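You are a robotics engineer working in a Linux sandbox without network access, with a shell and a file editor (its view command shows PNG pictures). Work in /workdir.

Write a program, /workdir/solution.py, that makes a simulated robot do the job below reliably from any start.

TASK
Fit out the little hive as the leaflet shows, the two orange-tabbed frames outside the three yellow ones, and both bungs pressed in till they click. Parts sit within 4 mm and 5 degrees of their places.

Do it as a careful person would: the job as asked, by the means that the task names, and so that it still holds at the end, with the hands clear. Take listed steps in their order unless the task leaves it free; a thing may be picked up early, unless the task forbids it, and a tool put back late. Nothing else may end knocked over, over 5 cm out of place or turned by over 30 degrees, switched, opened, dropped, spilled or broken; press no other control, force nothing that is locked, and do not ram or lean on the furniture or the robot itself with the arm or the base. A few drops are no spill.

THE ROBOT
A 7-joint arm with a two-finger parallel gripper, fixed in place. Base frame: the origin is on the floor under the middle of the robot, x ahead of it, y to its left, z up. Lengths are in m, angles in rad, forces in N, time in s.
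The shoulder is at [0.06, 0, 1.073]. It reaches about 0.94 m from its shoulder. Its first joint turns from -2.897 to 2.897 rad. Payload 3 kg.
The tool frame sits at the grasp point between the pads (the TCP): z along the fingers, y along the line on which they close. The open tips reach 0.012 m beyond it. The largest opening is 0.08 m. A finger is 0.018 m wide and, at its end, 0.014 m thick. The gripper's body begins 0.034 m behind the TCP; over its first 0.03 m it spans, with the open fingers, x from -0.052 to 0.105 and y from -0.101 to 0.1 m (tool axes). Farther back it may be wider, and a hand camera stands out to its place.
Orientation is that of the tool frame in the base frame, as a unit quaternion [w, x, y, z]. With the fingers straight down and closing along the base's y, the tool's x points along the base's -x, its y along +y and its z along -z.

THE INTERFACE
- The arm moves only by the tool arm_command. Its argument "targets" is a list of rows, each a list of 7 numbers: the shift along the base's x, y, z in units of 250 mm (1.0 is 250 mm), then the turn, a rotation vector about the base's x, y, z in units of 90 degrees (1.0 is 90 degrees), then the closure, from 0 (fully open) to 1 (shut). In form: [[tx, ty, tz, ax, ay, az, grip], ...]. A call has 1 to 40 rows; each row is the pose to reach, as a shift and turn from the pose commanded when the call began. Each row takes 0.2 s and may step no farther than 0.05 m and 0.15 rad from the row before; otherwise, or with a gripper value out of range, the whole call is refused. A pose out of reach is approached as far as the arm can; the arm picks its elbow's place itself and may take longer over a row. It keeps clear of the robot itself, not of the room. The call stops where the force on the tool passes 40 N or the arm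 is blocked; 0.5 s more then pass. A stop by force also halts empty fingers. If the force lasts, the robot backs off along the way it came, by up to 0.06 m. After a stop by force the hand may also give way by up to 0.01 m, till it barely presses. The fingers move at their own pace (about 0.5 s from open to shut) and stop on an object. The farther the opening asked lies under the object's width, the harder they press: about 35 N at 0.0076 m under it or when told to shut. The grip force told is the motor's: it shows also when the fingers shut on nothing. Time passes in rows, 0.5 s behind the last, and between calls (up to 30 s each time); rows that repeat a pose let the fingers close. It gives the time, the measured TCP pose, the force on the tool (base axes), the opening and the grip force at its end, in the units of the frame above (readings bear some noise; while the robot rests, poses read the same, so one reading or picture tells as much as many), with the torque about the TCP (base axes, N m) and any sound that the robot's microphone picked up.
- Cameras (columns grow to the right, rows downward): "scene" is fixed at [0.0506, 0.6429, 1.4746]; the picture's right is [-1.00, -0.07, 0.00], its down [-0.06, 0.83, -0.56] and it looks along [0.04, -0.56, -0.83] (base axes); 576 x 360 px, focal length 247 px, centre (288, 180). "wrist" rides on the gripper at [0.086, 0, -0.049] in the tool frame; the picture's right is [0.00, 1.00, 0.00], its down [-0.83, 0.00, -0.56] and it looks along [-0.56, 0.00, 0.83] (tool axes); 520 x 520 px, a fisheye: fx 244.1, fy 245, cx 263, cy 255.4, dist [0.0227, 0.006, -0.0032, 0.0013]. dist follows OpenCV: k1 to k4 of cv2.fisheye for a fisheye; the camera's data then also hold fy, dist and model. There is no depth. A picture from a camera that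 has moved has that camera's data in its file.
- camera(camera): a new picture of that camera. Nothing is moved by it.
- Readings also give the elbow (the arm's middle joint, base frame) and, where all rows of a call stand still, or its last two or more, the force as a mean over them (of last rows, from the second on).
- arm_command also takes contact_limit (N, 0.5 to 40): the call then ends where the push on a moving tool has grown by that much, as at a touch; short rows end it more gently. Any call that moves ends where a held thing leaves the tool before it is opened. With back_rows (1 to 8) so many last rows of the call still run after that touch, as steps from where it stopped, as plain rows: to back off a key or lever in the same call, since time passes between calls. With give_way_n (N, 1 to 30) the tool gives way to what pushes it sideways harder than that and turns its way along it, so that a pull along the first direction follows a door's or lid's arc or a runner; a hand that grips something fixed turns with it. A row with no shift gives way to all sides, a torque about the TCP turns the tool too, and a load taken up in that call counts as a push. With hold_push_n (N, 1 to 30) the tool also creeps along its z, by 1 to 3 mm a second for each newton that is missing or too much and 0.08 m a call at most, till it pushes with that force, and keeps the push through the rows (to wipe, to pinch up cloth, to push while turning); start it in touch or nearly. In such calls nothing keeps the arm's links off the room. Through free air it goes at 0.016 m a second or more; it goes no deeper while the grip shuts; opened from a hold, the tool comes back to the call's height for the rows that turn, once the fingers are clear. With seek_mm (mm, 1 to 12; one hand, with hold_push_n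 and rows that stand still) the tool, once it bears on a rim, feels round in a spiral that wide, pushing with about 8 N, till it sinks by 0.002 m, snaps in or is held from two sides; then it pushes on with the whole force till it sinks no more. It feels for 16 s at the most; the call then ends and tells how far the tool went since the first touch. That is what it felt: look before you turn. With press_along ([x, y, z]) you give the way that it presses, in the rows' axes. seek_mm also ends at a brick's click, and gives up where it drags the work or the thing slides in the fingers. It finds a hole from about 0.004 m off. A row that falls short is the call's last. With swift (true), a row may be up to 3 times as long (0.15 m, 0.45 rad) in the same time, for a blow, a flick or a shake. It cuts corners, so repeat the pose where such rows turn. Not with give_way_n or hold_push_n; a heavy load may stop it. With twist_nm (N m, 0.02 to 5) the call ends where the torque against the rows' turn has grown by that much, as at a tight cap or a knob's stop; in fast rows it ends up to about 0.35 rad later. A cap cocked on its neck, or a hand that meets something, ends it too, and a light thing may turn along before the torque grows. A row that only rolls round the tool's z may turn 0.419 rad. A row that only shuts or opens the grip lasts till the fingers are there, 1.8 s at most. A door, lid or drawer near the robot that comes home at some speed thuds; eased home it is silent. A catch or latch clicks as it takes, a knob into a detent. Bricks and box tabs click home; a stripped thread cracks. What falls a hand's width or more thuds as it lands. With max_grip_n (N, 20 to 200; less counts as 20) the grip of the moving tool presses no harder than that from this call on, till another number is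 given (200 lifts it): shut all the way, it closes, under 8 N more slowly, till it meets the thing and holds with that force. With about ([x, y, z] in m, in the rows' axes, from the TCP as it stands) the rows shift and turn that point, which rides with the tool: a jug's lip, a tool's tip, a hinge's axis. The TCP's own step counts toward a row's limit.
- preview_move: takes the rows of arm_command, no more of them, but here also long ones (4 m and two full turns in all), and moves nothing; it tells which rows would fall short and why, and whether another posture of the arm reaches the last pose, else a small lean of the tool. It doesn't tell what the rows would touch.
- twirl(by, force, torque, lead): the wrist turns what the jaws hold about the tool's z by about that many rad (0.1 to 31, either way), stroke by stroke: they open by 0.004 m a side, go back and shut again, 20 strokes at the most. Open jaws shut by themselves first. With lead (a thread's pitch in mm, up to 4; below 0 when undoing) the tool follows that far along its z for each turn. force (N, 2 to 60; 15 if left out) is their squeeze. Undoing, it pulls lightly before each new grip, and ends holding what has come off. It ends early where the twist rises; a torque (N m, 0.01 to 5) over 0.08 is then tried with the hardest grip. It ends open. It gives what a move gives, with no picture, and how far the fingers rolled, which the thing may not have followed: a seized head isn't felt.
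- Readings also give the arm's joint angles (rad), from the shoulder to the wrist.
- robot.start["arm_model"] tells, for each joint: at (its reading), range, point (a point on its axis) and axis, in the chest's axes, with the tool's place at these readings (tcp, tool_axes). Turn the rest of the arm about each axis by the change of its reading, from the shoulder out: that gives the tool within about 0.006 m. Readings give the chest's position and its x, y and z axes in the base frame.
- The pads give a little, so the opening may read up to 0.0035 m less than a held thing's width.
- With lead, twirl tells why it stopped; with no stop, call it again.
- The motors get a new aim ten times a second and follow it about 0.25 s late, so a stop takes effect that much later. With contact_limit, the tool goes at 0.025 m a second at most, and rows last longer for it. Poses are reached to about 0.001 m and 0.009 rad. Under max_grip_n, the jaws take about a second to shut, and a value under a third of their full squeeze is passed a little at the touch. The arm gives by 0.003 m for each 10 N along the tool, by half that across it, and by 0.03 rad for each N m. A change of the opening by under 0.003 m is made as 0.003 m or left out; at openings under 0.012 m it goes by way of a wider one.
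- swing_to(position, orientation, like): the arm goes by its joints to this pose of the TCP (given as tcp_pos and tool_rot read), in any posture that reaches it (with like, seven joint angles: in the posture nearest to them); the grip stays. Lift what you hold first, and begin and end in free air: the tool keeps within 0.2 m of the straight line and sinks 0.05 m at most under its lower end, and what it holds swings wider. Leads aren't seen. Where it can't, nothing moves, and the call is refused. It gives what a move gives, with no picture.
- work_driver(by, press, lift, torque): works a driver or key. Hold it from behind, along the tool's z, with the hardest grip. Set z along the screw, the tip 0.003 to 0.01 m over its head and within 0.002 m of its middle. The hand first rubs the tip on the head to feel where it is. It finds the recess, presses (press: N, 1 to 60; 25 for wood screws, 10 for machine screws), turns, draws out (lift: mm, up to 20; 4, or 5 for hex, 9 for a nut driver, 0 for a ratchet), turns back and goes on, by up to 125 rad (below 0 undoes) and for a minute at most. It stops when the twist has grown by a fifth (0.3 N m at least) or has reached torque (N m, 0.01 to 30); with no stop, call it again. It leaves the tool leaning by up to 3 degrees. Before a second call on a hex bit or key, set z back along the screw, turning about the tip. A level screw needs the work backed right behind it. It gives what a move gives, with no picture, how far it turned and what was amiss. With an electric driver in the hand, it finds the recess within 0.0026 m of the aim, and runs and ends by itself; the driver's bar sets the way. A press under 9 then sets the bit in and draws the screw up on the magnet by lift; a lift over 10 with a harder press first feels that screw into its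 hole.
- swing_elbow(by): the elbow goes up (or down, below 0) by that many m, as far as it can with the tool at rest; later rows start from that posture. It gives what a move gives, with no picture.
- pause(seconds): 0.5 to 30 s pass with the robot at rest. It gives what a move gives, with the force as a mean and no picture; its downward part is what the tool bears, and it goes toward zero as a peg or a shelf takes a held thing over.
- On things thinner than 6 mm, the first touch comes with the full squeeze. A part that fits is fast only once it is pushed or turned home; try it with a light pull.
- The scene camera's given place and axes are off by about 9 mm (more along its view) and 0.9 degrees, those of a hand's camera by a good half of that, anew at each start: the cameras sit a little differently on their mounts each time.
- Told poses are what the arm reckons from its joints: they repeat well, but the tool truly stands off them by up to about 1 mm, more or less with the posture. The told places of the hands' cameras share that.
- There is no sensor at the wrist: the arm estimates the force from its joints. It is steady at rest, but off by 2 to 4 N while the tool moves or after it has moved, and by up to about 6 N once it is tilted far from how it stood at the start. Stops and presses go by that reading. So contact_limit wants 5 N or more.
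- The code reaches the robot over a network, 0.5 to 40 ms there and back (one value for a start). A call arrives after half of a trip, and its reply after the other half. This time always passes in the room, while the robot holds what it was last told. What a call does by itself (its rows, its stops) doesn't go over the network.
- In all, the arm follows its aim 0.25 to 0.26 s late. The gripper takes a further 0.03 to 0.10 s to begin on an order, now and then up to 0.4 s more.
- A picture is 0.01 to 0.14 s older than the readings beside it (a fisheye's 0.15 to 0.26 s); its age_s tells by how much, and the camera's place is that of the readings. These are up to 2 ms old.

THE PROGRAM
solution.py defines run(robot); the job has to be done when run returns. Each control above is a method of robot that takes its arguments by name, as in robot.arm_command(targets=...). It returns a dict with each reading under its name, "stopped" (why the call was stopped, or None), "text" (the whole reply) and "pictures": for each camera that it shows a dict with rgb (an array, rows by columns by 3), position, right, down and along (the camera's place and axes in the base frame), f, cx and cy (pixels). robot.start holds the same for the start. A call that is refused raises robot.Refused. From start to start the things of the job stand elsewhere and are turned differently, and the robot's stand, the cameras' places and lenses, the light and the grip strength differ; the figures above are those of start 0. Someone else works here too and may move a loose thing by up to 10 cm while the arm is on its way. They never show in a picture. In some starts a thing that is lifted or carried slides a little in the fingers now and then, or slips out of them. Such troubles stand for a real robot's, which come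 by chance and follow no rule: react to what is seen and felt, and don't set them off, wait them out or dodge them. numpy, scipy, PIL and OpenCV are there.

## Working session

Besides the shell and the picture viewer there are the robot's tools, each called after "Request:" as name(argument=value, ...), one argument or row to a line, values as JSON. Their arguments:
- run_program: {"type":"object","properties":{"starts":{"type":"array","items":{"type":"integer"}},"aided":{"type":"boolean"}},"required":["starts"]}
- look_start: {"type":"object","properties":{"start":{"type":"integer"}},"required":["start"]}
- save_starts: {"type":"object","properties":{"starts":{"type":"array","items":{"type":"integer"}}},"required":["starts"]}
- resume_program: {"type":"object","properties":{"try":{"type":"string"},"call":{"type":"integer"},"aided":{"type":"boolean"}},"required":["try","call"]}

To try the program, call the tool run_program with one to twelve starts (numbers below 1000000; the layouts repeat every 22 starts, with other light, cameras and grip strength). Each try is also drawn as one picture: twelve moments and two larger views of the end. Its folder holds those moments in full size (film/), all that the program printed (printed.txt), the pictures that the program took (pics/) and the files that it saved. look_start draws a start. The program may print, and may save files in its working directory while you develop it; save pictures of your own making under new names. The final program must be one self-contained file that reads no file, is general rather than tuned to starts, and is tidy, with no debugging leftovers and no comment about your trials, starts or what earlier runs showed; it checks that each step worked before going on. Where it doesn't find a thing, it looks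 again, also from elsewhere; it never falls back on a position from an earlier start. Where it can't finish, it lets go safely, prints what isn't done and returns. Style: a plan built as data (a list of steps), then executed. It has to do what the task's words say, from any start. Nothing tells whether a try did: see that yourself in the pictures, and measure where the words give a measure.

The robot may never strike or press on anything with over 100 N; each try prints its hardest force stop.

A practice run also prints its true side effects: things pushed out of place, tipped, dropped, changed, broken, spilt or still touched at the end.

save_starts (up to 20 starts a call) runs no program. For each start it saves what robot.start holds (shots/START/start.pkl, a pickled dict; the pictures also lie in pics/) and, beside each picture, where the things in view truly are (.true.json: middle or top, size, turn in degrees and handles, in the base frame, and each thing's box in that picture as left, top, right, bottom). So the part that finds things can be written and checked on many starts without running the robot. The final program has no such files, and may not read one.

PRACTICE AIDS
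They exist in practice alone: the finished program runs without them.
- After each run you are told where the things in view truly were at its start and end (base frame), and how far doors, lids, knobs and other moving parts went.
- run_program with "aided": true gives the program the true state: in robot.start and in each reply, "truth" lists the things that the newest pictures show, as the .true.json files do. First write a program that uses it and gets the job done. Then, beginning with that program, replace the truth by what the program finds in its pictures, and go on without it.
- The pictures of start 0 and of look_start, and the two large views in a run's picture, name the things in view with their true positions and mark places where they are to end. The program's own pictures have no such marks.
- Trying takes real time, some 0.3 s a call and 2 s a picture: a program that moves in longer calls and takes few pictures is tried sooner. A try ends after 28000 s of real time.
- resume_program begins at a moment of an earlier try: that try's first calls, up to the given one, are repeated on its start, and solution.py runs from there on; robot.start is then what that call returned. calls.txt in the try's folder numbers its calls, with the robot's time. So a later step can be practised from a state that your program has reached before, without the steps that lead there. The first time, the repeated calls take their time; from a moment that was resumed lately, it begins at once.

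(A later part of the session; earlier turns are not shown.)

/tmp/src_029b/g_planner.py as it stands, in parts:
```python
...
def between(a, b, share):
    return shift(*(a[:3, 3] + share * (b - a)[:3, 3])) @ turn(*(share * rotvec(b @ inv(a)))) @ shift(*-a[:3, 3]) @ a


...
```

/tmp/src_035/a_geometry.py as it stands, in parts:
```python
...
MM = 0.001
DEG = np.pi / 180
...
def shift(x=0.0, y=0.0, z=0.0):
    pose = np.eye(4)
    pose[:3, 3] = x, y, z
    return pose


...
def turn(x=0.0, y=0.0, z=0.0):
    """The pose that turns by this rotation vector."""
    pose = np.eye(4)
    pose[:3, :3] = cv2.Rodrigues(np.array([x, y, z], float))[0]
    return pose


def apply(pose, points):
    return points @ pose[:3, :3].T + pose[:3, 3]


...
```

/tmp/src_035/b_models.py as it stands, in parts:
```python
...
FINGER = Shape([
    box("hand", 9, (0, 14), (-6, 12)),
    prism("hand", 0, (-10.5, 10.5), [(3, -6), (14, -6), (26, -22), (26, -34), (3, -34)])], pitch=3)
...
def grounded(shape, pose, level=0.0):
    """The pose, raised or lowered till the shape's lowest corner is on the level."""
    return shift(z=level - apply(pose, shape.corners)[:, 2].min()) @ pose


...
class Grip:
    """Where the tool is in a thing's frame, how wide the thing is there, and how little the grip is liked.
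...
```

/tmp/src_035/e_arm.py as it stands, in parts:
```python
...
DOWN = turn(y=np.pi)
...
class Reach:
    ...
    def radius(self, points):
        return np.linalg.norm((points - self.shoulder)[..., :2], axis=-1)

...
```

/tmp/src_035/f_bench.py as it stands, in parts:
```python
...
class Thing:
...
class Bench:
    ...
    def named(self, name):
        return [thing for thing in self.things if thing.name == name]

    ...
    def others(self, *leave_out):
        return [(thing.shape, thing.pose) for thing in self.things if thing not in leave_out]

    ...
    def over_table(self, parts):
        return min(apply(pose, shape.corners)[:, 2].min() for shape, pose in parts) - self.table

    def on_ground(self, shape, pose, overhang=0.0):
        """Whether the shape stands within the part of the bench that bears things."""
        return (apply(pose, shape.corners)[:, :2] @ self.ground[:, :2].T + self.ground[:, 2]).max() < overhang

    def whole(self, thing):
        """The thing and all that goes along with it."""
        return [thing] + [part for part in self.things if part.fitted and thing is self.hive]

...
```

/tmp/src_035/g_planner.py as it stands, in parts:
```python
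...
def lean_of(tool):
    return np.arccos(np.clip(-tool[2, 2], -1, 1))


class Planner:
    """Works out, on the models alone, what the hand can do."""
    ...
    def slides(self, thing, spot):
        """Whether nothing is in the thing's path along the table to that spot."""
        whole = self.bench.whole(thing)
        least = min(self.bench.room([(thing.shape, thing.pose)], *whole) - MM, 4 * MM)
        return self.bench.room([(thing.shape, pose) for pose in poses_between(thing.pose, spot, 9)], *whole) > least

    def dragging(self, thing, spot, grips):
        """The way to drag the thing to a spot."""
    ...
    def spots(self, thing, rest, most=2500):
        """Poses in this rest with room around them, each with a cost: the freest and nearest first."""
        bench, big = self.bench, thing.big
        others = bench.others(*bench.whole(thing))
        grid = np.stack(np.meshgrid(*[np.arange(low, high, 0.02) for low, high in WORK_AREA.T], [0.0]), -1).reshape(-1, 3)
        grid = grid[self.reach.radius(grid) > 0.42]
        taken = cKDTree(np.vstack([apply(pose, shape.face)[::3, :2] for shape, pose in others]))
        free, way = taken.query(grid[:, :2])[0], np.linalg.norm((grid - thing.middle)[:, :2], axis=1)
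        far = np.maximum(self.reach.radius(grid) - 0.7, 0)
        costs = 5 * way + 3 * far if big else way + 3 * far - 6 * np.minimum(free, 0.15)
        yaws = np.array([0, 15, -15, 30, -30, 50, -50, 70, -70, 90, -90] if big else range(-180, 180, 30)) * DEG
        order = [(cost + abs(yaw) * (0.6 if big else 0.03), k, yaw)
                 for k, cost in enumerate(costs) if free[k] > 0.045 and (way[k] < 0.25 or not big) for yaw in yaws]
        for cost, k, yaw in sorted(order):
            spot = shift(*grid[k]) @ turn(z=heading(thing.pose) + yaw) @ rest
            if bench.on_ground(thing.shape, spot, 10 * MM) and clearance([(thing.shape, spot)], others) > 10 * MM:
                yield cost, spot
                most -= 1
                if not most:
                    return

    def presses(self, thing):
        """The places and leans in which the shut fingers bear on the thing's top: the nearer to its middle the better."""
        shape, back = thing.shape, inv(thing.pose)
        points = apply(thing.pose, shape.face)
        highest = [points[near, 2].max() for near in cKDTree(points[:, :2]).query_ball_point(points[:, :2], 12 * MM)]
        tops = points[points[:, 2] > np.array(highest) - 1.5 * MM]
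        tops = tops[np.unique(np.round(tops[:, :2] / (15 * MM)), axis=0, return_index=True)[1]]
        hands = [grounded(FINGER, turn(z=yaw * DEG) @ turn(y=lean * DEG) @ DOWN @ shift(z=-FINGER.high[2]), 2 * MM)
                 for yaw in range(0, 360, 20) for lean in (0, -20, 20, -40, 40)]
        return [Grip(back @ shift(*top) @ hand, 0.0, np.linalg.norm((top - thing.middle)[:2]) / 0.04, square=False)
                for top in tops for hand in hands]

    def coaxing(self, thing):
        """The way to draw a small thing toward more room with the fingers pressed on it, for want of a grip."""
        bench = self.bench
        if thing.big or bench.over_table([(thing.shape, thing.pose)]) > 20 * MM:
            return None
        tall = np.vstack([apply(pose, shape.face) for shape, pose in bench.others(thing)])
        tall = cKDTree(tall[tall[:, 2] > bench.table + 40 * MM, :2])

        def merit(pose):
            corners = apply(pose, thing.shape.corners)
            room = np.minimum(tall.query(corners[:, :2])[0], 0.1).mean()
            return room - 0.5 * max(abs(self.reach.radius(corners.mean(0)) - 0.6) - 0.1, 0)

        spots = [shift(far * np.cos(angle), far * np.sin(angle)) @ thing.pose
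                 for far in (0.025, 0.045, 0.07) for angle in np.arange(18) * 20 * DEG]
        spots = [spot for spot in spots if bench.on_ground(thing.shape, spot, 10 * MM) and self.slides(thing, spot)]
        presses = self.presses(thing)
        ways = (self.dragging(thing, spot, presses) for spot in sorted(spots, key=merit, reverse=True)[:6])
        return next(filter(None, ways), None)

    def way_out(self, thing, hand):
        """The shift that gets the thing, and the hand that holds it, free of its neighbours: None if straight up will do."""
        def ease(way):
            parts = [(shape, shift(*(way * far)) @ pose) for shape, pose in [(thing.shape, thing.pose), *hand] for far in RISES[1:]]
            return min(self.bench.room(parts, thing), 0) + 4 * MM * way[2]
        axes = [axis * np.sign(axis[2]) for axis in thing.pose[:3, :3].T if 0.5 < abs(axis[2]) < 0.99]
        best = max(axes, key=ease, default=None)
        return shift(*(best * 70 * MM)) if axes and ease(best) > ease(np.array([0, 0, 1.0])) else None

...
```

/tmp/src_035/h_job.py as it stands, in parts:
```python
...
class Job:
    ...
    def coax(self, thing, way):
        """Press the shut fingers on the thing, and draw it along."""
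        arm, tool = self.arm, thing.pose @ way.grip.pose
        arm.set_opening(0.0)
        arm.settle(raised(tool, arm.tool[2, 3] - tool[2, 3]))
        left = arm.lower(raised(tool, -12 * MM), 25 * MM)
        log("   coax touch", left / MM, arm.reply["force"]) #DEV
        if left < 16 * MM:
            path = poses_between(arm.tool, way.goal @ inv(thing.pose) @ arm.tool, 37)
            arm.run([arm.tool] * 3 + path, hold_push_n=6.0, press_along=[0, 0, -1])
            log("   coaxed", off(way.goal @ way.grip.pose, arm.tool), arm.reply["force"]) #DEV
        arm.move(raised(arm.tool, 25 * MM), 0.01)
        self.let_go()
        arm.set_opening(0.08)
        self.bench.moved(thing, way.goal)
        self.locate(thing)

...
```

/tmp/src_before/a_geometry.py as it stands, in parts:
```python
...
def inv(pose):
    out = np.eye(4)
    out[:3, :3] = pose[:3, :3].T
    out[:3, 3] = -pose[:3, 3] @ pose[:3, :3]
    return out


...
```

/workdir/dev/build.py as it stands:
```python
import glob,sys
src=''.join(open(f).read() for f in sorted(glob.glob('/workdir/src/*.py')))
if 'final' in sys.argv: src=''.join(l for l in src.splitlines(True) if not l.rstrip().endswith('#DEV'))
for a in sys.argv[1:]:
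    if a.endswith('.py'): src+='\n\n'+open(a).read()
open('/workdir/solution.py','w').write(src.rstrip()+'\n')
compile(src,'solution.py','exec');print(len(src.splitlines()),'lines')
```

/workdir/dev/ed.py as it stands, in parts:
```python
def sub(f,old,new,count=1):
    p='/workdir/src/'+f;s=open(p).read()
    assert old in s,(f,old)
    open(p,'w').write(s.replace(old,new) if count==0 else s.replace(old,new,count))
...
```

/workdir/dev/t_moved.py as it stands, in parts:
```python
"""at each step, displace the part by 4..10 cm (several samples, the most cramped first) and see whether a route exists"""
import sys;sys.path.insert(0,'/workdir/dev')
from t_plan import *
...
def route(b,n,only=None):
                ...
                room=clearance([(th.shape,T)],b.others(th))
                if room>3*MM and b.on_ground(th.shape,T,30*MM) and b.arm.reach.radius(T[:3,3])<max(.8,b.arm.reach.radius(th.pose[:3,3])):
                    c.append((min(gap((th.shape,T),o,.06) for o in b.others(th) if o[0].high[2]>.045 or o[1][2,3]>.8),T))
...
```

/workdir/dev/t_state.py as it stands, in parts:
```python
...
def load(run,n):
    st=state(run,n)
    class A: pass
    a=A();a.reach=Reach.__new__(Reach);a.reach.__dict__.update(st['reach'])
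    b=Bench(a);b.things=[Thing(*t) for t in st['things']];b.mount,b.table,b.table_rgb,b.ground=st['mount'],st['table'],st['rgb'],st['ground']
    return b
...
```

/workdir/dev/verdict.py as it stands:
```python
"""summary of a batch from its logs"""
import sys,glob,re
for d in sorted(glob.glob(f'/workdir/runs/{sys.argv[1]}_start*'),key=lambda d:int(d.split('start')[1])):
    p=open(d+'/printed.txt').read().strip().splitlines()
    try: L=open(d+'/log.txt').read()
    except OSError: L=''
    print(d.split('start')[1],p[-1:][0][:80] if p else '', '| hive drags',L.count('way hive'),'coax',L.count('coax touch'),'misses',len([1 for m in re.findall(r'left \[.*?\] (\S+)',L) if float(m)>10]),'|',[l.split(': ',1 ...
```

Request:
run_program(
  starts=[72,73,74,75,76,77,78,79,80],
)

```text
start 72: the program ran to its end; ended at 707 s after 344 calls; force stops 0; side effects: none; picture: runs/035_start72/film.png
truly, at the start (base frame, m): hive box middle [0.695, 0.145, 0.805], turned -164.0 degrees; full comb frame middle [0.705, -0.124, 0.797], turned -90.0 degrees; wax sheet frame middle [0.705, -0.01, 0.797], turned -90.0 degrees; wax sheet frame middle [0.705, -0.086, 0.797], turned -90.0 degrees; wax sheet frame middle [0.705, -0.2, 0.797], turned -90.0 degrees; full comb frame middle [0.705, -0.162, 0.797], turned -90.0 degrees; queen excluder grid middle [0.705, -0.048, 0.794], turned -90.0 degrees; green feeder middle [0.533, -0.055, 0.766], turned -174.0 degrees; cork float middle [0.58, -0.19, 0.763], turned -42.0 degrees; entrance gate middle [0.441, 0.146, 0.752], turned -11.0 degrees; crown board middle [0.505, 0.589, 0.754], turned 89.0 degrees; hive roof middle [0.713, 0.496, 0.777], turned 74.0 degrees; red bung middle [0.49, 0.394, 0.751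], turned -1.0 degrees; red bung middle [0.515, 0.342, 0.751], turned 4.0 degrees
truly, at the end (base frame, m): hive box middle [0.693, 0.143, 0.805], turned -164.0 degrees; hive roof middle [0.699, 0.128, 0.896], turned 15.0 degrees
The hive is fitted out.

start 73: the program ran to its end; ended at 804 s after 403 calls; force stops 0; side effects: none; picture: runs/035_start73/film.png
truly, at the start (base frame, m): hive box middle [0.731, 0.205, 0.805], turned -83.0 degrees; full comb frame middle [0.705, -0.074, 0.797], turned -90.0 degrees; wax sheet frame middle [0.705, 0.04, 0.797], turned -90.0 degrees; wax sheet frame middle [0.705, -0.036, 0.797], turned -90.0 degrees; wax sheet frame middle [0.705, -0.15, 0.797], turned -90.0 degrees; full comb frame middle [0.705, -0.112, 0.797], turned -90.0 degrees; queen excluder grid middle [0.705, 0.002, 0.794], turned -90.0 degrees; green feeder middle [0.524, 0.063, 0.766], turned -88.0 degrees; cork float middle [0.537, -0.067, 0.763], turned 24.0 degrees; entrance gate middle [0.488, 0.15, 0.768], turned 84.0 degrees; crown board middle [0.548, 0.485, 0.754], turned -90.0 degrees; hive roof middle [0.745, 0.504, 0.777], turned -98.0 degrees; red bung middle [0.463, 0.304, 0.751], turned 44.0 degrees; red bung middle [0.453, -0.029, 0.751], turned -132.0 degrees
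truly, at the end (base frame, m): hive box middle [0.732, 0.205, 0.805], turned -83.0 degrees; entrance gate middle [0.665, 0.196, 0.787], turned -83.0 degrees; hive roof middle [0.748, 0.208, 0.896], turned 97.0 degrees; hive leaflet middle [0.98, 0.46, 0.873], turned -95.0 degrees
No swing: it found no way there; nothing moved
roof on top: the fingers missed the roof
The hive is fitted out.

start 74: the program ran to its end; ended at 792 s after 391 calls; force stops 0; side effects: none; picture: runs/035_start74/film.png
truly, at the start (base frame, m): hive box middle [0.788, 0.199, 0.805], turned -88.0 degrees; full comb frame middle [0.755, -0.124, 0.797], turned -90.0 degrees; wax sheet frame middle [0.755, -0.01, 0.797], turned -90.0 degrees; wax sheet frame middle [0.755, -0.086, 0.797], turned -90.0 degrees; wax sheet frame middle [0.755, -0.2, 0.797], turned -90.0 degrees; full comb frame middle [0.755, -0.162, 0.797], turned -90.0 degrees; queen excluder grid middle [0.755, -0.048, 0.794], turned -90.0 degrees; green feeder middle [0.644, -0.185, 0.766], turned -177.0 degrees; cork float middle [0.874, -0.314, 0.763], turned 21.0 degrees; entrance gate middle [0.59, 0.131, 0.752], turned -127.0 degrees; crown board middle [0.536, 0.39, 0.754], turned 84.0 degrees; hive roof middle [0.72, 0.547, 0.777], turned -92.0 degrees; red bung middle [0.589, 0.024, 0.751], turned -83.0 degrees; red bung middle [0.598, -0.054, 0.751], turned -111.0 degrees
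truly, at the end (base frame, m): hive box middle [0.788, 0.198, 0.805], turned -88.0 degrees; entrance gate middle [0.72, 0.196, 0.787], turned -88.0 degrees; hive roof middle [0.804, 0.197, 0.896], turned -88.0 degrees; hive leaflet middle [1.017, 0.333, 0.873], turned -90.0 degrees
The hive is fitted out.

start 75: the program ran to its end; ended at 761 s after 365 calls; force stops 0; side effects: none; picture: runs/035_start75/film.png
truly, at the start (base frame, m): hive box middle [0.716, 0.305, 0.805], turned 80.0 degrees; full comb frame middle [0.705, -0.024, 0.797], turned -90.0 degrees; wax sheet frame middle [0.705, 0.09, 0.797], turned -90.0 degrees; wax sheet frame middle [0.705, 0.014, 0.797], turned -90.0 degrees; wax sheet frame middle [0.705, -0.1, 0.797], turned -90.0 degrees; full comb frame middle [0.705, -0.062, 0.797], turned -90.0 degrees; queen excluder grid middle [0.705, 0.052, 0.794], turned -90.0 degrees; green feeder middle [0.528, 0.02, 0.766], turned -93.0 degrees; cork float middle [0.561, -0.092, 0.763], turned -165.0 degrees; entrance gate middle [0.51, 0.361, 0.752], turned -47.0 degrees; crown board middle [0.503, 0.571, 0.754], turned -86.0 degrees; hive roof middle [0.708, 0.617, 0.777], turned -78.0 degrees; red bung middle [0.565, 0.191, 0.751], turned -31.0 degrees; red bung middle [0.51, 0.118, 0.751], turned -80.0 degrees
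truly, at the end (base frame, m): hive box middle [0.716, 0.306, 0.805], turned 80.0 degrees; crown board middle [0.7, 0.31, 0.876], turned -100.0 degrees; hive roof middle [0.731, 0.685, 0.777], turned -71.0 degrees; red bung middle [0.712, 0.379, 0.874], turned -31.0 degrees; red bung middle [0.687, 0.241, 0.874], turned 1.0 degrees; hive leaflet middle [0.957, 0.581, 0.873], turned -84.0 degrees
roof on top: the roof is no longer where it was
Stopped: there is no way to bring the roof to its place.
Not done: roof on top.

start 76: the program ran to its end; ended at 961 s after 486 calls; force stops 0; side effects: none; picture: runs/035_start76/film.png
truly, at the start (base frame, m): hive box middle [0.687, 0.233, 0.805], turned -127.0 degrees; full comb frame middle [0.705, -0.074, 0.797], turned -90.0 degrees; wax sheet frame middle [0.705, 0.04, 0.797], turned -90.0 degrees; wax sheet frame middle [0.705, -0.036, 0.797], turned -90.0 degrees; wax sheet frame middle [0.705, -0.15, 0.797], turned -90.0 degrees; full comb frame middle [0.705, -0.112, 0.797], turned -90.0 degrees; queen excluder grid middle [0.705, 0.002, 0.794], turned -90.0 degrees; green feeder middle [0.513, 0.032, 0.766], turned 103.0 degrees; cork float middle [0.569, -0.07, 0.763], turned 33.0 degrees; entrance gate middle [0.431, 0.153, 0.752], turned 123.0 degrees; crown board middle [0.499, 0.544, 0.754], turned -89.0 degrees; hive roof middle [0.713, 0.55, 0.777], turned -81.0 degrees; red bung middle [0.503, 0.383, 0.751], turned -56.0 degrees; red bung middle [0.501, 0.315, 0.751], turned -105.0 degrees
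truly, at the end (base frame, m): hive box middle [0.687, 0.231, 0.805], turned -127.0 degrees; hive roof middle [0.7, 0.222, 0.896], turned -127.0 degrees; hive leaflet middle [0.985, 0.411, 0.873], turned -85.0 degrees
grid beside the frames: stopped in row 4: the held thing left the tool; the commanded pose is now the measured one
feeder behind the grid: stopped in row 7: the held thing left the tool; the commanded pose is now the measured one
roof on top: stopped in row 4: the held thing left the tool; the commanded pose is now the measured one
The hive is fitted out.

start 77: the program ran to its end; ended at 868 s after 424 calls; force stops 0; side effects: none; picture: runs/035_start77/film.png
truly, at the start (base frame, m): hive box middle [0.812, 0.218, 0.805], turned 8.0 degrees; full comb frame middle [0.805, -0.024, 0.797], turned -90.0 degrees; wax sheet frame middle [0.805, 0.09, 0.797], turned -90.0 degrees; wax sheet frame middle [0.805, 0.014, 0.797], turned -90.0 degrees; wax sheet frame middle [0.805, -0.1, 0.797], turned -90.0 degrees; full comb frame middle [0.805, -0.062, 0.797], turned -90.0 degrees; queen excluder grid middle [0.805, 0.052, 0.794], turned -90.0 degrees; green feeder middle [0.863, -0.197, 0.766], turned 116.0 degrees; cork float middle [0.609, -0.144, 0.763], turned 152.0 degrees; entrance gate middle [0.631, 0.057, 0.752], turned -140.0 degrees; crown board middle [0.602, 0.635, 0.754], turned -90.0 degrees; hive roof middle [0.777, 0.544, 0.777], turned -90.0 degrees; red bung middle [0.616, 0.325, 0.751], turned 52.0 degrees; red bung middle [0.586, 0.256, 0.751], turned -143.0 degrees
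truly, at the end (base frame, m): hive box middle [0.782, 0.24, 0.805], turned 7.0 degrees; hive roof middle [0.779, 0.256, 0.896], turned -172.0 degrees; hive leaflet middle [1.0, 0.577, 0.873], turned -91.0 degrees
orange frame in slot 1: stopped in row 4: the held thing left the tool; the commanded pose is now the measured one
The hive is fitted out.

start 78: the program ran to its end; ended at 826 s after 412 calls; force stops 0; side effects: none; picture: runs/035_start78/film.png
truly, at the start (base frame, m): hive box middle [0.779, 0.223, 0.805], turned 94.0 degrees; full comb frame middle [0.755, -0.074, 0.797], turned -90.0 degrees; wax sheet frame middle [0.755, 0.04, 0.797], turned -90.0 degrees; wax sheet frame middle [0.755, -0.036, 0.797], turned -90.0 degrees; wax sheet frame middle [0.755, -0.15, 0.797], turned -90.0 degrees; full comb frame middle [0.755, -0.112, 0.797], turned -90.0 degrees; queen excluder grid middle [0.755, 0.002, 0.794], turned -90.0 degrees; green feeder middle [0.609, 0.084, 0.766], turned 21.0 degrees; cork float middle [0.586, -0.056, 0.763], turned 67.0 degrees; entrance gate middle [0.492, 0.143, 0.749], turned -2.0 degrees; crown board middle [0.575, 0.568, 0.754], turned 86.0 degrees; hive roof middle [0.764, 0.509, 0.777], turned -96.0 degrees; red bung middle [0.579, 0.207, 0.751], turned -78.0 degrees; red bung middle [0.58, 0.266, 0.751], turned 165.0 degrees
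truly, at the end (base frame, m): hive box middle [0.741, 0.221, 0.805], turned 93.0 degrees; hive roof middle [0.726, 0.22, 0.896], turned -87.0 degrees; hive leaflet middle [1.011, 0.438, 0.873], turned -83.0 degrees
crown board on the hive: the crown board has shifted too far in the fingers
The hive is fitted out.

start 79: the program ran to its end; ended at 824 s after 428 calls; force stops 0; side effects: none; picture: runs/035_start79/film.png
truly, at the start (base frame, m): hive box middle [0.683, 0.132, 0.805], turned 7.0 degrees; full comb frame middle [0.705, -0.124, 0.797], turned -90.0 degrees; wax sheet frame middle [0.705, -0.01, 0.797], turned -90.0 degrees; wax sheet frame middle [0.705, -0.086, 0.797], turned -90.0 degrees; wax sheet frame middle [0.705, -0.2, 0.797], turned -90.0 degrees; full comb frame middle [0.705, -0.162, 0.797], turned -90.0 degrees; queen excluder grid middle [0.705, -0.048, 0.794], turned -90.0 degrees; green feeder middle [0.593, -0.262, 0.766], turned -2.0 degrees; cork float middle [0.517, -0.048, 0.763], turned -107.0 degrees; entrance gate middle [0.452, 0.159, 0.752], turned 45.0 degrees; crown board middle [0.568, 0.62, 0.754], turned 92.0 degrees; hive roof middle [0.715, 0.366, 0.777], turned 6.0 degrees; red bung middle [0.473, 0.269, 0.751], turned -59.0 degrees; red bung middle [0.465, 0.389, 0.751], turned 129.0 degrees
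truly, at the end (base frame, m): hive box middle [0.683, 0.132, 0.805], turned 7.0 degrees; entrance gate middle [0.691, 0.065, 0.787], turned 7.0 degrees; hive roof middle [0.679, 0.148, 0.896], turned -173.0 degrees
roof on top: stopped in row 12: the held thing left the tool; the commanded pose is now the measured one
The hive is fitted out.

start 80: the program ran to its end; ended at 756 s after 372 calls; force stops 0; side effects: none; picture: runs/035_start80/film.png
truly, at the start (base frame, m): hive box middle [0.786, 0.211, 0.805], turned -96.0 degrees; full comb frame middle [0.805, -0.124, 0.797], turned -90.0 degrees; wax sheet frame middle [0.805, -0.01, 0.797], turned -90.0 degrees; wax sheet frame middle [0.805, -0.086, 0.797], turned -90.0 degrees; wax sheet frame middle [0.805, -0.2, 0.797], turned -90.0 degrees; full comb frame middle [0.805, -0.162, 0.797], turned -90.0 degrees; queen excluder grid middle [0.805, -0.048, 0.794], turned -90.0 degrees; green feeder middle [0.667, 0.014, 0.766], turned -66.0 degrees; cork float middle [0.655, -0.126, 0.763], turned 140.0 degrees; entrance gate middle [0.55, -0.026, 0.752], turned 55.0 degrees; crown board middle [0.615, 0.51, 0.754], turned -90.0 degrees; hive roof middle [0.789, 0.52, 0.777], turned -95.0 degrees; red bung middle [0.611, 0.226, 0.751], turned 19.0 degrees; red bung middle [0.574, 0.158, 0.751], turned 60.0 degrees
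truly, at the end (base frame, m): hive box middle [0.786, 0.21, 0.805], turned -96.0 degrees; entrance gate middle [0.719, 0.217, 0.787], turned -96.0 degrees; hive roof middle [0.802, 0.209, 0.896], turned 84.0 degrees; hive leaflet middle [1.037, 0.386, 0.873], turned -99.0 degrees
The hive is fitted out.
```

```bash
cd /workdir; sort -n /tmp/mem.txt | tail -1; python3 dev/verdict.py 035; grep -v -E "in hand" runs/035_start75/log.txt | sed -n '/== roof/,$p' | cut -c1-200; wc -l /tmp/drop2.txt;  grep -E "STUCK|LOOP|Error" /tmp/drop2.txt; grep -c COAX /tmp/drop2.txt
```

```text
2509
72 The hive is fitted out. | hive drags 0 coax 0 misses 0 | []
73 The hive is fitted out. | hive drags 0 coax 0 misses 0 | ['it found no way there; nothing moved', 'the fingers missed the roof']
74 The hive is fitted out. | hive drags 0 coax 0 misses 0 | []
75 Not done: roof on top. | hive drags 0 coax 0 misses 0 | ['the roof is no longer where it was', 'there is no way to bring the roof to its']
76 The hive is fitted out. | hive drags 0 coax 0 misses 3 | ['stopped in row 4: the held thing left th', 'stopped in row 7: the held thing left th', 'stopped in row 4: the held thing left th']
77 The hive is fitted out. | hive drags 2 coax 0 misses 1 | ['stopped in row 4: the held thing left th']
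78 The hive is fitted out. | hive drags 1 coax 0 misses 0 | ['the crown board has shifted too far in t']
79 The hive is fitted out. | hive drags 0 coax 0 misses 5 | ['stopped in row 12: the held thing left t']
80 The hive is fitted out. | hive drags 0 coax 0 misses 0 | []
== roof on top 637.7
  way roof False True 35.53 35.53 21.71 37.71 [580.0, 580.0, 739.74] 0.0 True
   confirm roof 0.77 0.85 [0.5, 0.4, 0.0, 0.0, 0.0, -0.3]
   lengthwise [-87.0, -87.0, -80.0, 48.0, 60.0, 73.0, 115.0, 43.0, 6.0, 0.0, 49.0, 46.0, 38.0] 1.19
   grip 20.5 19.9 [0.2, -0.3, -1.0, -0.6, -0.3, 0.3]
   stop: stopped in row 9: the held thing left the tool; the commanded pose is now the measured one [] [-0.6, -1.7, 0.6] [-0.03, 0.07, -0.18]
   dragged [94.4, -43.9, -14.7, 18.1, 29.1, 46.8] [-0.6, -1.7, 0.6] 19.0
   confirm roof 0.7 0.82 [-0.0, 1.9, -0.0, -0.0, -0.0, -5.0]
  way roof False True 29.39 29.39 20.42 36.42 [580.0, 580.0, 739.74] 0.0 True
   confirm roof 0.84 0.62 [0.2, 1.5, -0.0, -0.0, -0.0, -0.1]
   lengthwise [-136.0, -116.0, -113.0, -110.0, -100.0, -106.0, -80.0, -75.0, -84.0, -76.0, -75.0, -72.0, -96.0] 62.18
  TROUBLE the roof is no longer where it was
   search roof [659.99, 659.57, 659.04, 659.02, 653.26, 651.83, 193.75, 189.32] [[729.0, 685.0, 776.0]]
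   seen roof 0.74 0.95 [728.69, 685.51, 776.74] 0.0
   search roof [643.88, 643.8, 643.72, 643.58, 643.48, 642.23, 201.66, 187.17] [[729.0, 686.0, 776.0]]
   seen roof 0.72 0.95 [727.95, 685.48, 776.74] 0.0
198 /tmp/drop2.txt
 1 bung     rest 1 gap 29 rack         STUCK (11s)
 8 float    rest 1 gap 10 rack         STUCK (4s)
15 bung     rest 2 gap 17 rack         STUCK (8s)
18
```

View /workdir/runs/035_start75/film.png

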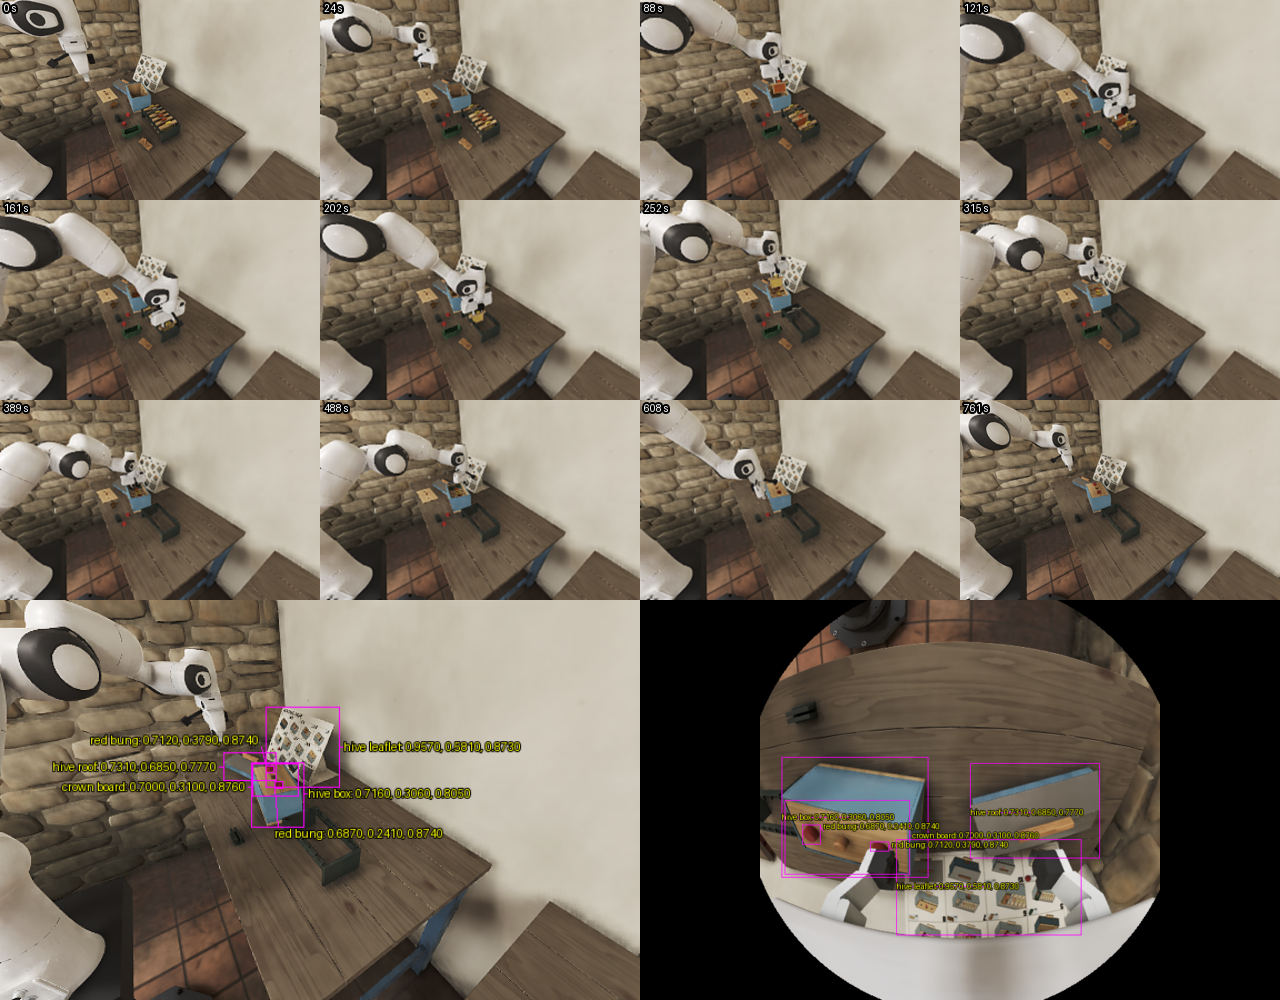

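```bash
cd /workdir; source dev/sh.sh; pkill -f "free -m" ; for f in runs/0{21,24,25,29,35}_start*/log.txt; do grep -E "  way (roof|crown).* True [0-9]|dragged" $f | grep -A1 -E "way (roof|crown).*False True" | grep dragged | awk -v f=$f '{print substr(f,6,11),$2,$3,$4,$NF}'; done | tr '\n' ';'
cat > /tmp/e.py <<'E'
import sys;sys.path.insert(0,'/workdir/dev')
from ed import *
between('f_bench.py','    def on_ground(self','    def whole(self','''    def overhang(self, shape, pose):
        """How far the shape stands out over the part of the bench that is known to bear things."""
        return (apply(pose, shape.corners)[:, :2] @ self.ground[:, :2].T + self.ground[:, 2]).max()

''')
sub('g_planner.py','if bench.on_ground(thing.shape, spot, 10 * MM) and clearance','if bench.overhang(thing.shape, spot) < 10 * MM and clearance')
between('g_planner.py','    def presses(self','    def way_out(self','''    def presses(self, thing):
        """The places and leans in which the shut fingers bear on the thing's top: the nearer to its middle the better."""
        back, points, size = inv(thing.pose), apply(thing.pose, thing.shape.face), thing.shape.radius
        highest = [points[near, 2].max() for near in cKDTree(points[:, :2]).query_ball_point(points[:, :2], 14 * MM)]
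        tops = np.c_[points[:, :2], highest][points[:, 2] > np.array(highest) - (4.5 if thing.big else 1.5) * MM]
        cells = np.unique(np.round(tops[:, :2] / max(15 * MM, size / 4)), axis=0, return_inverse=True)[1]
        tops = [some[np.linalg.norm(some - some.mean(0), axis=1).argmin()]
                for some in (tops[cells == cell] for cell in range(cells.max() + 1))]
        hands = [grounded(FINGER, turn(z=yaw * DEG) @ turn(y=lean * DEG) @ DOWN @ shift(z=-FINGER.high[2]), 2 * MM)
                 for yaw in range(0, 360, 20) for lean in (0, -20, 20, -40, 40, -55)]
        return [Grip(back @ shift(*top) @ hand, 0.0, np.linalg.norm((top - thing.middle)[:2]) / size, square=False)
                for top in tops for hand in hands]

    def coaxing(self, thing):
        """For want of a grip: the way to draw the thing toward more room and into reach, with the fingers pressed on it."""
        bench, shape = self.bench, thing.shape
        if bench.over_table([(shape, thing.pose)]) > 20 * MM:
            return None
        tall = np.vstack([apply(pose, other.face) for other, pose in bench.others(thing)])
        tall = cKDTree(tall[tall[:, 2] > bench.table + 40 * MM, :2])

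        def merit(pose):
            corners = apply(pose, shape.corners)
            room = np.minimum(tall.query(corners[:, :2])[0], 0.1).mean()
            return room - 0.5 * max(abs(self.reach.radius(corners.mean(0)) - 0.6) - 0.1, 0)

        overhang = max(bench.overhang(shape, thing.pose), 10 * MM)
        spots = [shift(far * np.cos(angle), far * np.sin(angle)) @ thing.pose
                 for far in (0.025, 0.045, 0.07) for angle in np.arange(18) * 20 * DEG]
        spots = [spot for spot in spots if bench.overhang(shape, spot) < overhang and self.slides(thing, spot)]
        presses = self.presses(thing)
        ways = (self.dragging(thing, spot, presses) for spot in sorted(spots, key=merit, reverse=True)[:6])
        return next(filter(None, ways), None)

''')
sub('h_job.py','hold_push_n=6.0,','hold_push_n=12.0 if thing.big else 6.0,')
E
python3 /tmp/e.py; sed -i -E 's/b\.on_ground\(th\.shape,T,30\*MM\)/b.overhang(th.shape,T)<30*MM/' dev/t_moved.py dev/t_drop.py; grep -l on_ground dev/*.py
cat > dev/t_75.py <<'E'
import sys;sys.path.insert(0,'/workdir/dev')
from t_moved import *
st=pickle.load(open('runs/035_start75/state12.pkl','rb'))
b=bench(75%22);b.things=[Thing(*t) for t in st['things']];b.table=st['table'];b.ground=st['ground'];b.arm.reach.__dict__.update(st['reach'])
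r=b.named('roof')[0];r.pose=shift(.728,.6855,b.table)@turn(z=-71*DEG)
w=Planner(b).coaxing(r);print((w.goal-r.pose)[:3,3],w.grip.pose[:3,3],lean_of(r.pose@w.grip.pose)/DEG)
print(route(b,12))
E
python3 dev/t_75.py; timeout 400 python3 dev/v_stuck.py; grep -n -E "12[0-9]\.[0-9] s|" runs/035_start75/calls.txt | tail -45 | cut -d: -f2 | tr '\n' ';'
```

```text
021_start31 [-2.1, -51.7, 26.3, 18.7;021_start32 [0.3, -0.3, -0.2, 16.9;021_start33 [-0.1, -0.3, -0.1, 18.4;021_start34 [-0.9, 0.1, 0.1, 17.2;021_start36 [0.2, -0.1, -0.3, 17.0;021_start38 [-0.0, -0.5, -0.0, 17.2;021_start39 [-0.7, -1.9, -1.9, 19.8;021_start40 [-0.4, -0.3, 0.0, 17.2;024_start42 [-0.4, -0.5, -0.0, 19.4;024_start44 [0.2, -0.0, -0.1, 18.5;024_start46 [1.0, -0.7, -0.3, 17.0;024_start48 [-0.1, 0.1, -0.7, 17.1;024_start49 [-0.1, -0.0, -0.2, 17.4;025_start53 [100.2, -44.7, -14.1, 19.8;025_start53 [2.8, -69.0, 31.3, 9.5;025_start53 [0.5, -0.4, 0.5, 18.3;025_start54 [-0.1, -0.2, -0.1, 17.1;025_start58 [0.3, 0.4, 0.2, 17.1;025_start60 [0.4, 1.7, 0.4, 17.0;025_start61 [-3.0, -10.4, 1.9, 18.9;029_start64 [0.0, -0.2, -0.3, 17.1;029_start66 [-0.3, -0.7, -1.3, 19.6;029_start68 [-0.1, -0.0, 0.5, 17.3;029_start70 [-0.6, -0.2, 0.1, 17.3;029_start71 [-0.3, -0.1, -0.0, 19.4;035_start73 [-0.5, -0.5, -0.2, 16.9;035_start75 [94.4, -43.9, -14.7, 19.0;035_start76 [-0.3, -0.6, -0.2, 17.2;035_start77 [0.3, -0.5, -0.1, 18.3;035_start78 [0.1, -0.3, -0.9, 18.2;035_start80 [-0.6, 0.3, 0.3, 17.1;[-0.06577848 -0.02394141  0.        ] [ 0.07243121 -0.07370061  0.05529186] 19.999999999999993
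('COAX(1s)[20>20odd 70] [24>24 175] 0>0', True)
/tmp/stuck_15_11_20.pkl bung [0.655 0.061 0.755] r 0.598 0 []
/tmp/stuck_1_11_20.pkl bung [0.74  0.069 0.754] r 0.683 0 []
/tmp/stuck_8_7_21.pkl float [ 0.873 -0.256  0.756] r 0.852 0 []
321 667.7 s arm_command;322 669.9 s swing_to;323 671.6 s arm_command;324 671.6 s camera;325 675.9 s arm_command;326 679.4 s swing_to;327 681.1 s arm_command;328 681.2 s camera;329 682.1 s arm_command;330 683.1 s arm_command;331 688.2 s arm_command;332 691.3 s arm_command;333 691.3 s camera;334 693.7 s arm_command;335 695.2 s arm_command;336 697.3 s swing_to;337 698.8 s arm_command;338 698.8 s camera;339 701.7 s swing_to;340 703.2 s arm_command;341 703.2 s camera;342 706.1 s swing_to;343 707.6 s arm_command;344 707.6 s camera;345 710.1 s swing_to;346 711.6 s arm_command;347 711.6 s camera;348 722.6 s camera;349 722.7 s camera;350 730.9 s swing_to;351 732.5 s arm_command;352 732.5 s camera;353 735.0 s swing_to;354 736.5 s arm_command;355 736.5 s camera;356 739.4 s swing_to;357 740.9 s arm_command;358 740.9 s camera;359 743.8 s swing_to;360 745.3 s arm_command;361 745.3 s camera;362 757.3 s camera;363 757.3 s camera;364 759.5 s arm_command;365 760.7 s arm_command;
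```

View /workdir/dev/m.png

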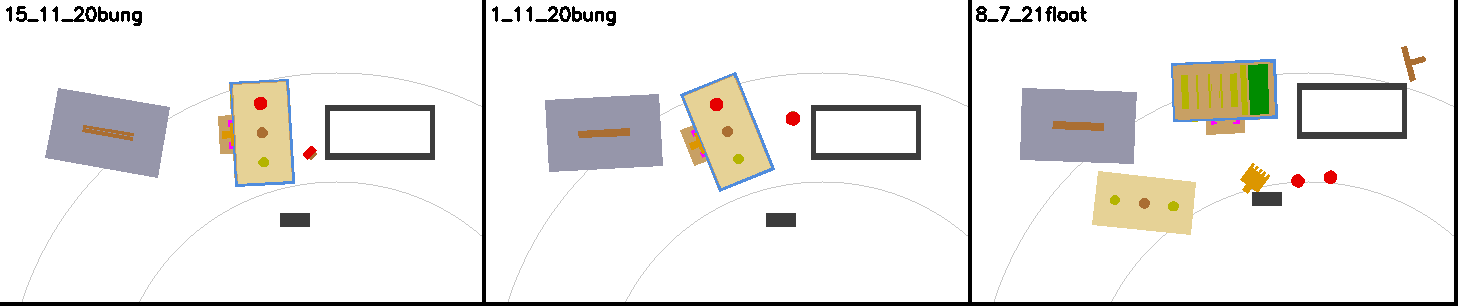

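```bash
cd /workdir; cat dev/resume.py; python3 dev/resume.py 035_start75 12; tail -22 solution.py | cut -c1-160
```

```text
"""usage: resume.py RUN STEP -> builds solution.py that goes on from that step; prints try and call"""
import sys,glob,pickle,base64,subprocess
d='/workdir/runs/'+sys.argv[1];n=int(sys.argv[2]);last=int(sys.argv[3]) if len(sys.argv)>3 else 99
st=pickle.load(open(f'{d}/state{n}.pkl','rb'))
calls=[l.split() for l in open(d+'/calls.txt')]
call=max(int(c[0]) for c in calls if float(c[1])<=st['time']+0.06)
import numpy as np
def plain(x):
    if isinstance(x,np.ndarray): return ('A',x.tolist())
    if isinstance(x,dict): return {k:plain(v) for k,v in x.items()}
    if isinstance(x,(list,tuple)): return [plain(v) for v in x]
    return x.item() if isinstance(x,np.generic) else x
open('/tmp/extra.py','w').write(f'''
def _un(x):
    if isinstance(x,tuple): return np.array(x[1])
    if isinstance(x,dict): return {{k:_un(v) for k,v in x.items()}}
    if isinstance(x,list): return [_un(v) for v in x]
    return x
ST=_un({plain(st)!r})
Reach.__init__=lambda s,start: s.__dict__.update(ST["reach"])
def _survey(b):
    b.things=[Thing(*t) for t in ST["things"]]
    b.mount,b.table,b.table_rgb,b.ground,b.arm.asked=ST["mount"],ST["table"],ST["rgb"],ST["ground"],ST["asked"]
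    b.look()
Bench.survey=_survey
_run=run
def run(robot):
    global PLAN
    if "tool_rot" not in robot.start: robot.start.update(robot.pause(seconds=0.5))
    PLAN=PLAN[{n}:{last}]
    _run(robot)
''')
subprocess.run(['python3','/workdir/dev/build.py','/tmp/extra.py'])
print(d.split('/')[-1],call)
2271 lines
035_start75 305
    print(f"Not done: {'; '.join(step.words for step in job.todo())}." if job.todo() else "The hive is fitted out.")



def _un(x):
    if isinstance(x,tuple): return np.array(x[1])
    if isinstance(x,dict): return {k:_un(v) for k,v in x.items()}
    if isinstance(x,list): return [_un(v) for v in x]
    return x
ST=_un({'things': [['hive', ('A', [[0.17826781841880773, -0.9839820043660354, 0.0, 0.6985743875187393], [0.9839820043660336, 0.1782678184188076, 0.0, 0.30935863
Reach.__init__=lambda s,start: s.__dict__.update(ST["reach"])
def _survey(b):
    b.things=[Thing(*t) for t in ST["things"]]
    b.mount,b.table,b.table_rgb,b.ground,b.arm.asked=ST["mount"],ST["table"],ST["rgb"],ST["ground"],ST["asked"]
    b.look()
Bench.survey=_survey
_run=run
def run(robot):
    global PLAN
    if "tool_rot" not in robot.start: robot.start.update(robot.pause(seconds=0.5))
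    PLAN=PLAN[12:99]
    _run(robot)
```

Request:
resume_program(
  try="035_start75",
  call=363,
)

```text
start 75: the program ran to its end; ended at 1496 s after 341 calls; force stops 0; side effects: none; picture: runs/036_start75/film.png
truly, at the start (base frame, m): hive box middle [0.716, 0.305, 0.805], turned 80.0 degrees; full comb frame middle [0.705, -0.024, 0.797], turned -90.0 degrees; wax sheet frame middle [0.705, 0.09, 0.797], turned -90.0 degrees; wax sheet frame middle [0.705, 0.014, 0.797], turned -90.0 degrees; wax sheet frame middle [0.705, -0.1, 0.797], turned -90.0 degrees; full comb frame middle [0.705, -0.062, 0.797], turned -90.0 degrees; queen excluder grid middle [0.705, 0.052, 0.794], turned -90.0 degrees; green feeder middle [0.528, 0.02, 0.766], turned -93.0 degrees; cork float middle [0.561, -0.092, 0.763], turned -165.0 degrees; entrance gate middle [0.51, 0.361, 0.752], turned -47.0 degrees; crown board middle [0.503, 0.571, 0.754], turned -86.0 degrees; hive roof middle [0.708, 0.617, 0.777], turned -78.0 degrees; red bung middle [0.565, 0.191, 0.751], turned -31.0 degrees; red bung middle [0.51, 0.118, 0.751], turned -80.0 degrees
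truly, at the end (base frame, m): hive box middle [0.716, 0.306, 0.805], turned 80.0 degrees; hive roof middle [0.701, 0.309, 0.896], turned -100.0 degrees; hive leaflet middle [0.957, 0.581, 0.873], turned -84.0 degrees
The hive is fitted out.
```

```bash
cd /workdir; grep -v -E "in hand" runs/036_start75/log.txt | sed 's/stopped in row.*as the tool got/touch/' | cut -c1-170
```

```text
== roof on top 757.3
  way roof False True 35.53 35.53 21.71 37.71 [580.0, 580.0, 739.74] 0.0 True
   confirm roof 0.08 0.0 [-0.4, 5.0, 0.0, 0.0, 0.0, 4.1]
   confirm roof 0.14 0.01 [-3.1, 5.7, 0.0, 0.0, 0.0, 0.5]
   search roof [688.42, 688.34, 688.13, 688.12, 687.34, 679.09, 678.97, 226.32] [[729.0, 685.0, 776.0]]
   seen roof 0.71 0.9 [728.33, 685.28, 776.74] 0.0
   search roof [674.3, 674.25, 674.1, 673.91, 673.74, 673.49, 673.48, 530.48] [[729.0, 686.0, 777.0]]
   seen roof 0.73 0.93 [728.79, 685.6, 776.74] 0.0
  way roof False True 40.0 40.0 0.0 16.0 [663.01, 661.66, 739.74] 0.0 False
   confirm roof 0.79 0.88 [-0.6, -0.2, -0.0, -0.0, -0.0, 0.0]
   stop: touch [] [-0.6, -3.0, 1.5] [0.27, 0.2, 0.21]
   coax touch 3.75 [-0.6, -3.0, 1.5]
   coaxed [-23.4, 1.1, 35.7, 0.5, 0.9, 0.0] [11.4, -0.1, 12.9]
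   confirm roof 0.2 0.0 [1.7, -2.4, 0.0, 0.0, 0.0, -1.0]
   search roof [668.37, 667.99, 667.85, 667.39, 661.64, 661.16, 661.07, 660.61] [[728.0, 685.0, 776.0]]
   seen roof 0.72 0.95 [727.97, 685.19, 776.74] 0.0
   search roof [660.1, 659.98, 659.87, 659.54, 659.1, 659.01, 658.99, 262.0] [[728.0, 686.0, 776.0]]
   seen roof 0.74 0.95 [728.51, 685.5, 776.74] 0.0
  way roof False True 20.0 20.0 0.0 16.0 [662.73, 661.56, 739.74] 0.0 False
   confirm roof 0.69 0.91 [0.1, 0.6, 0.0, 0.0, 0.0, -0.1]
   stop: touch [] [-1.5, -1.8, 2.3] [0.32, -0.02, 0.17]
   coax touch 4.78 [-1.5, -1.8, 2.3]
   coaxed [7.9, 1.8, 39.6, -0.4, -1.1, -0.1] [11.7, 1.1, 13.2]
   confirm roof 0.21 0.0 [1.4, -0.9, 0.0, 0.0, 0.0, -1.5]
   search roof [686.23, 685.89, 685.79, 684.62, 677.35, 676.6, 315.37, 310.75] [[727.0, 684.0, 776.0]]
   seen roof 0.73 0.95 [726.65, 683.91, 776.74] 0.0
   search roof [648.08, 647.81, 647.74, 647.67, 647.51, 646.25, 297.78, 279.84] [[727.0, 684.0, 776.0]]
   seen roof 0.73 0.94 [727.22, 684.05, 776.74] 0.0
  way roof False True 20.0 20.0 0.0 16.0 [661.44, 660.11, 739.74] 0.0 False
   confirm roof 0.71 0.9 [-0.1, 0.7, -0.0, -0.0, -0.0, 0.0]
   stop: touch [] [-1.4, -1.1, 2.7] [-0.03, -0.08, 0.02]
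   coax touch 5.05 [-1.4, -1.1, 2.7]
   coaxed [8.6, -3.5, 39.5, 0.2, -1.0, 0.3] [9.3, 1.4, 11.5]
   confirm roof 0.21 0.0 [2.3, -2.1, 0.0, 0.0, 0.0, -0.9]
   search roof [688.11, 687.98, 687.75, 687.57, 686.59, 681.36, 681.28, 424.3] [[727.0, 684.0, 776.0]]
   seen roof 0.73 0.95 [726.33, 683.43, 776.74] 0.0
   search roof [686.37, 686.15, 685.85, 685.72, 685.71, 307.02, 243.01, 237.74] [[727.0, 683.0, 776.0]]
   seen roof 0.75 0.91 [726.8, 683.35, 776.74] 0.0
  way roof False True 20.0 20.0 0.0 16.0 [661.02, 659.41, 739.74] 0.0 False
   confirm roof 0.7 0.91 [-0.1, 0.6, 0.0, -0.0, -0.0, 0.1]
   stop: touch [] [-1.5, -3.7, 2.1] [0.36, 0.01, 0.06]
   coax touch 5.15 [-1.5, -3.7, 2.1]
   coaxed [8.3, -2.9, 39.7, 0.0, -0.6, 0.1] [10.7, 1.8, 13.8]
   confirm roof 0.23 0.0 [2.8, 1.0, 0.0, 0.0, 0.0, -1.8]
   search roof [693.0, 692.88, 692.54, 692.43, 692.02, 688.03, 687.02, 363.39] [[725.0, 681.0, 776.0]]
   seen roof 0.73 0.95 [724.28, 680.92, 776.74] 0.0
   search roof [695.06, 694.92, 694.77, 694.5, 694.32, 694.23, 694.15, 532.0] [[725.0, 681.0, 776.0]]
   seen roof 0.76 0.93 [724.3, 681.09, 776.74] 0.0
  way roof False True 20.0 20.0 0.0 16.0 [658.52, 657.15, 739.74] 0.0 False
   confirm roof 0.68 0.93 [-0.4, 0.3, -0.0, -0.0, -0.0, 0.0]
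   stop: touch [] [-1.6, -2.4, 2.5] [0.21, -0.07, 0.01]
   coax touch 4.12 [-1.6, -2.4, 2.5]
   coaxed [7.8, -3.6, 36.6, 0.0, -1.1, 0.5] [9.2, 1.0, 13.5]
   confirm roof 0.18 0.0 [-0.1, 7.8, 0.0, 0.0, 0.0, -0.9]
   search roof [746.12, 746.02, 745.95, 745.89, 745.51, 745.23, 341.84, 341.74] [[711.0, 677.0, 777.0]]
   seen roof 0.75 0.96 [710.56, 677.09, 776.74] 0.0
   search roof [746.77, 745.61, 745.27, 745.27, 745.09, 743.85, 270.37, 265.58] [[710.0, 677.0, 776.0]]
   seen roof 0.73 0.93 [709.94, 677.01, 776.74] 0.0
  way roof False True 20.0 20.0 0.0 16.0 [644.16, 653.07, 739.74] 0.0 False
   confirm roof 0.69 0.91 [-0.0, 0.2, 0.0, -0.0, -0.0, 0.0]
   stop: touch [] [-1.6, -2.6, 2.1] [0.48, -0.06, -0.07]
   coax touch 5.13 [-1.6, -2.6, 2.1]
   coaxed [12.2, -0.1, 33.1, -0.2, -0.1, 0.1] [-0.2, -1.3, 0.2]
   confirm roof 0.24 0.0 [2.5, 10.8, 0.0, 0.0, 0.0, -3.5]
   search roof [828.64, 828.52, 828.46, 827.8, 825.49, 824.95, 824.76, 824.32] [[701.0, 668.0, 776.0]]
   seen roof 0.74 0.93 [700.57, 668.09, 776.74] 0.0
  way roof False True 41.41 41.41 21.71 37.71 [580.0, 580.0, 739.74] 0.0 True
   confirm roof 0.84 0.69 [0.1, 0.9, 0.0, 0.0, 0.0, -0.0]
   lengthwise [82.0, 99.0, 109.0, 116.0, 131.0, 144.0, 229.0, 216.0, 113.0, 101.0, 81.0, 74.0, 55.0] 0.04
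   grip 20.1 20.1 [0.9, 0.9, -1.1, 0.3, -0.1, -0.0]
   stop: stopped in row 5: the held thing left the tool; the commanded pose is now the measured one [] [-1.4, -2.7, 2.7] [0.14, -0.05, -0.14]
   dragged [16.0, 105.6, 73.5, -0.7, 0.6, 0.3] [-1.4, -2.7, 2.7] 19.4
   confirm roof 0.83 0.71 [0.3, 3.8, -0.0, 0.0, -0.0, -0.1]
  way roof False True 29.39 29.39 20.42 36.42 [580.0, 580.0, 739.74] 0.0 True
   confirm roof 0.82 0.63 [0.3, -0.3, 0.0, 0.0, -0.0, -0.0]
   lengthwise [102.0, 122.0, 140.0, 137.0, 137.0, 157.0, 221.0, 221.0, 143.0, 123.0, 107.0, 92.0, 77.0] 0.87
   grip 19.8 17.5 [-0.1, 0.7, -0.6, 0.4, 0.1, 0.0]
   dragged [0.7, 1.4, -0.9, -0.1, 0.1, 0.3] [3.0, 0.1, 6.6] 19.0
   confirm roof 0.82 0.7 [1.4, -0.8, 0.0, -0.0, -0.0, 0.0]
  way roof True False 0.0 0.0 16.0 32.0 [698.57, 309.36, 857.74] 0.0 True
   confirm hive 0.79 0.92 [-0.2, -0.1, 0.0, 0.0, 0.0, 0.0]
   confirm roof 0.79 0.6 [0.1, -0.4, 0.0, -0.0, -0.0, 0.0]
   confirm roof 0.82 0.68 [-0.0, -0.3, 0.0, -0.0, -0.0, 0.0]
   lengthwise [-65.0, -47.0, 51.0, 67.0, 112.0, 158.0, 217.0, 168.0, 118.0, 95.0, 91.0, 85.0, 81.0] 1.04
   grip 16.0 42.9 [-0.1, 0.8, -0.6, -0.1, -0.1, -0.1]
   left [0.0, 0.0, 0.0] 0.81 [-2.8, -0.7, 2.6] [0.55, -0.07, 0.22]
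   sits roof 0.79 [-0.4, 0.6, 0.4, 0.0, 0.1, 0.1]
```

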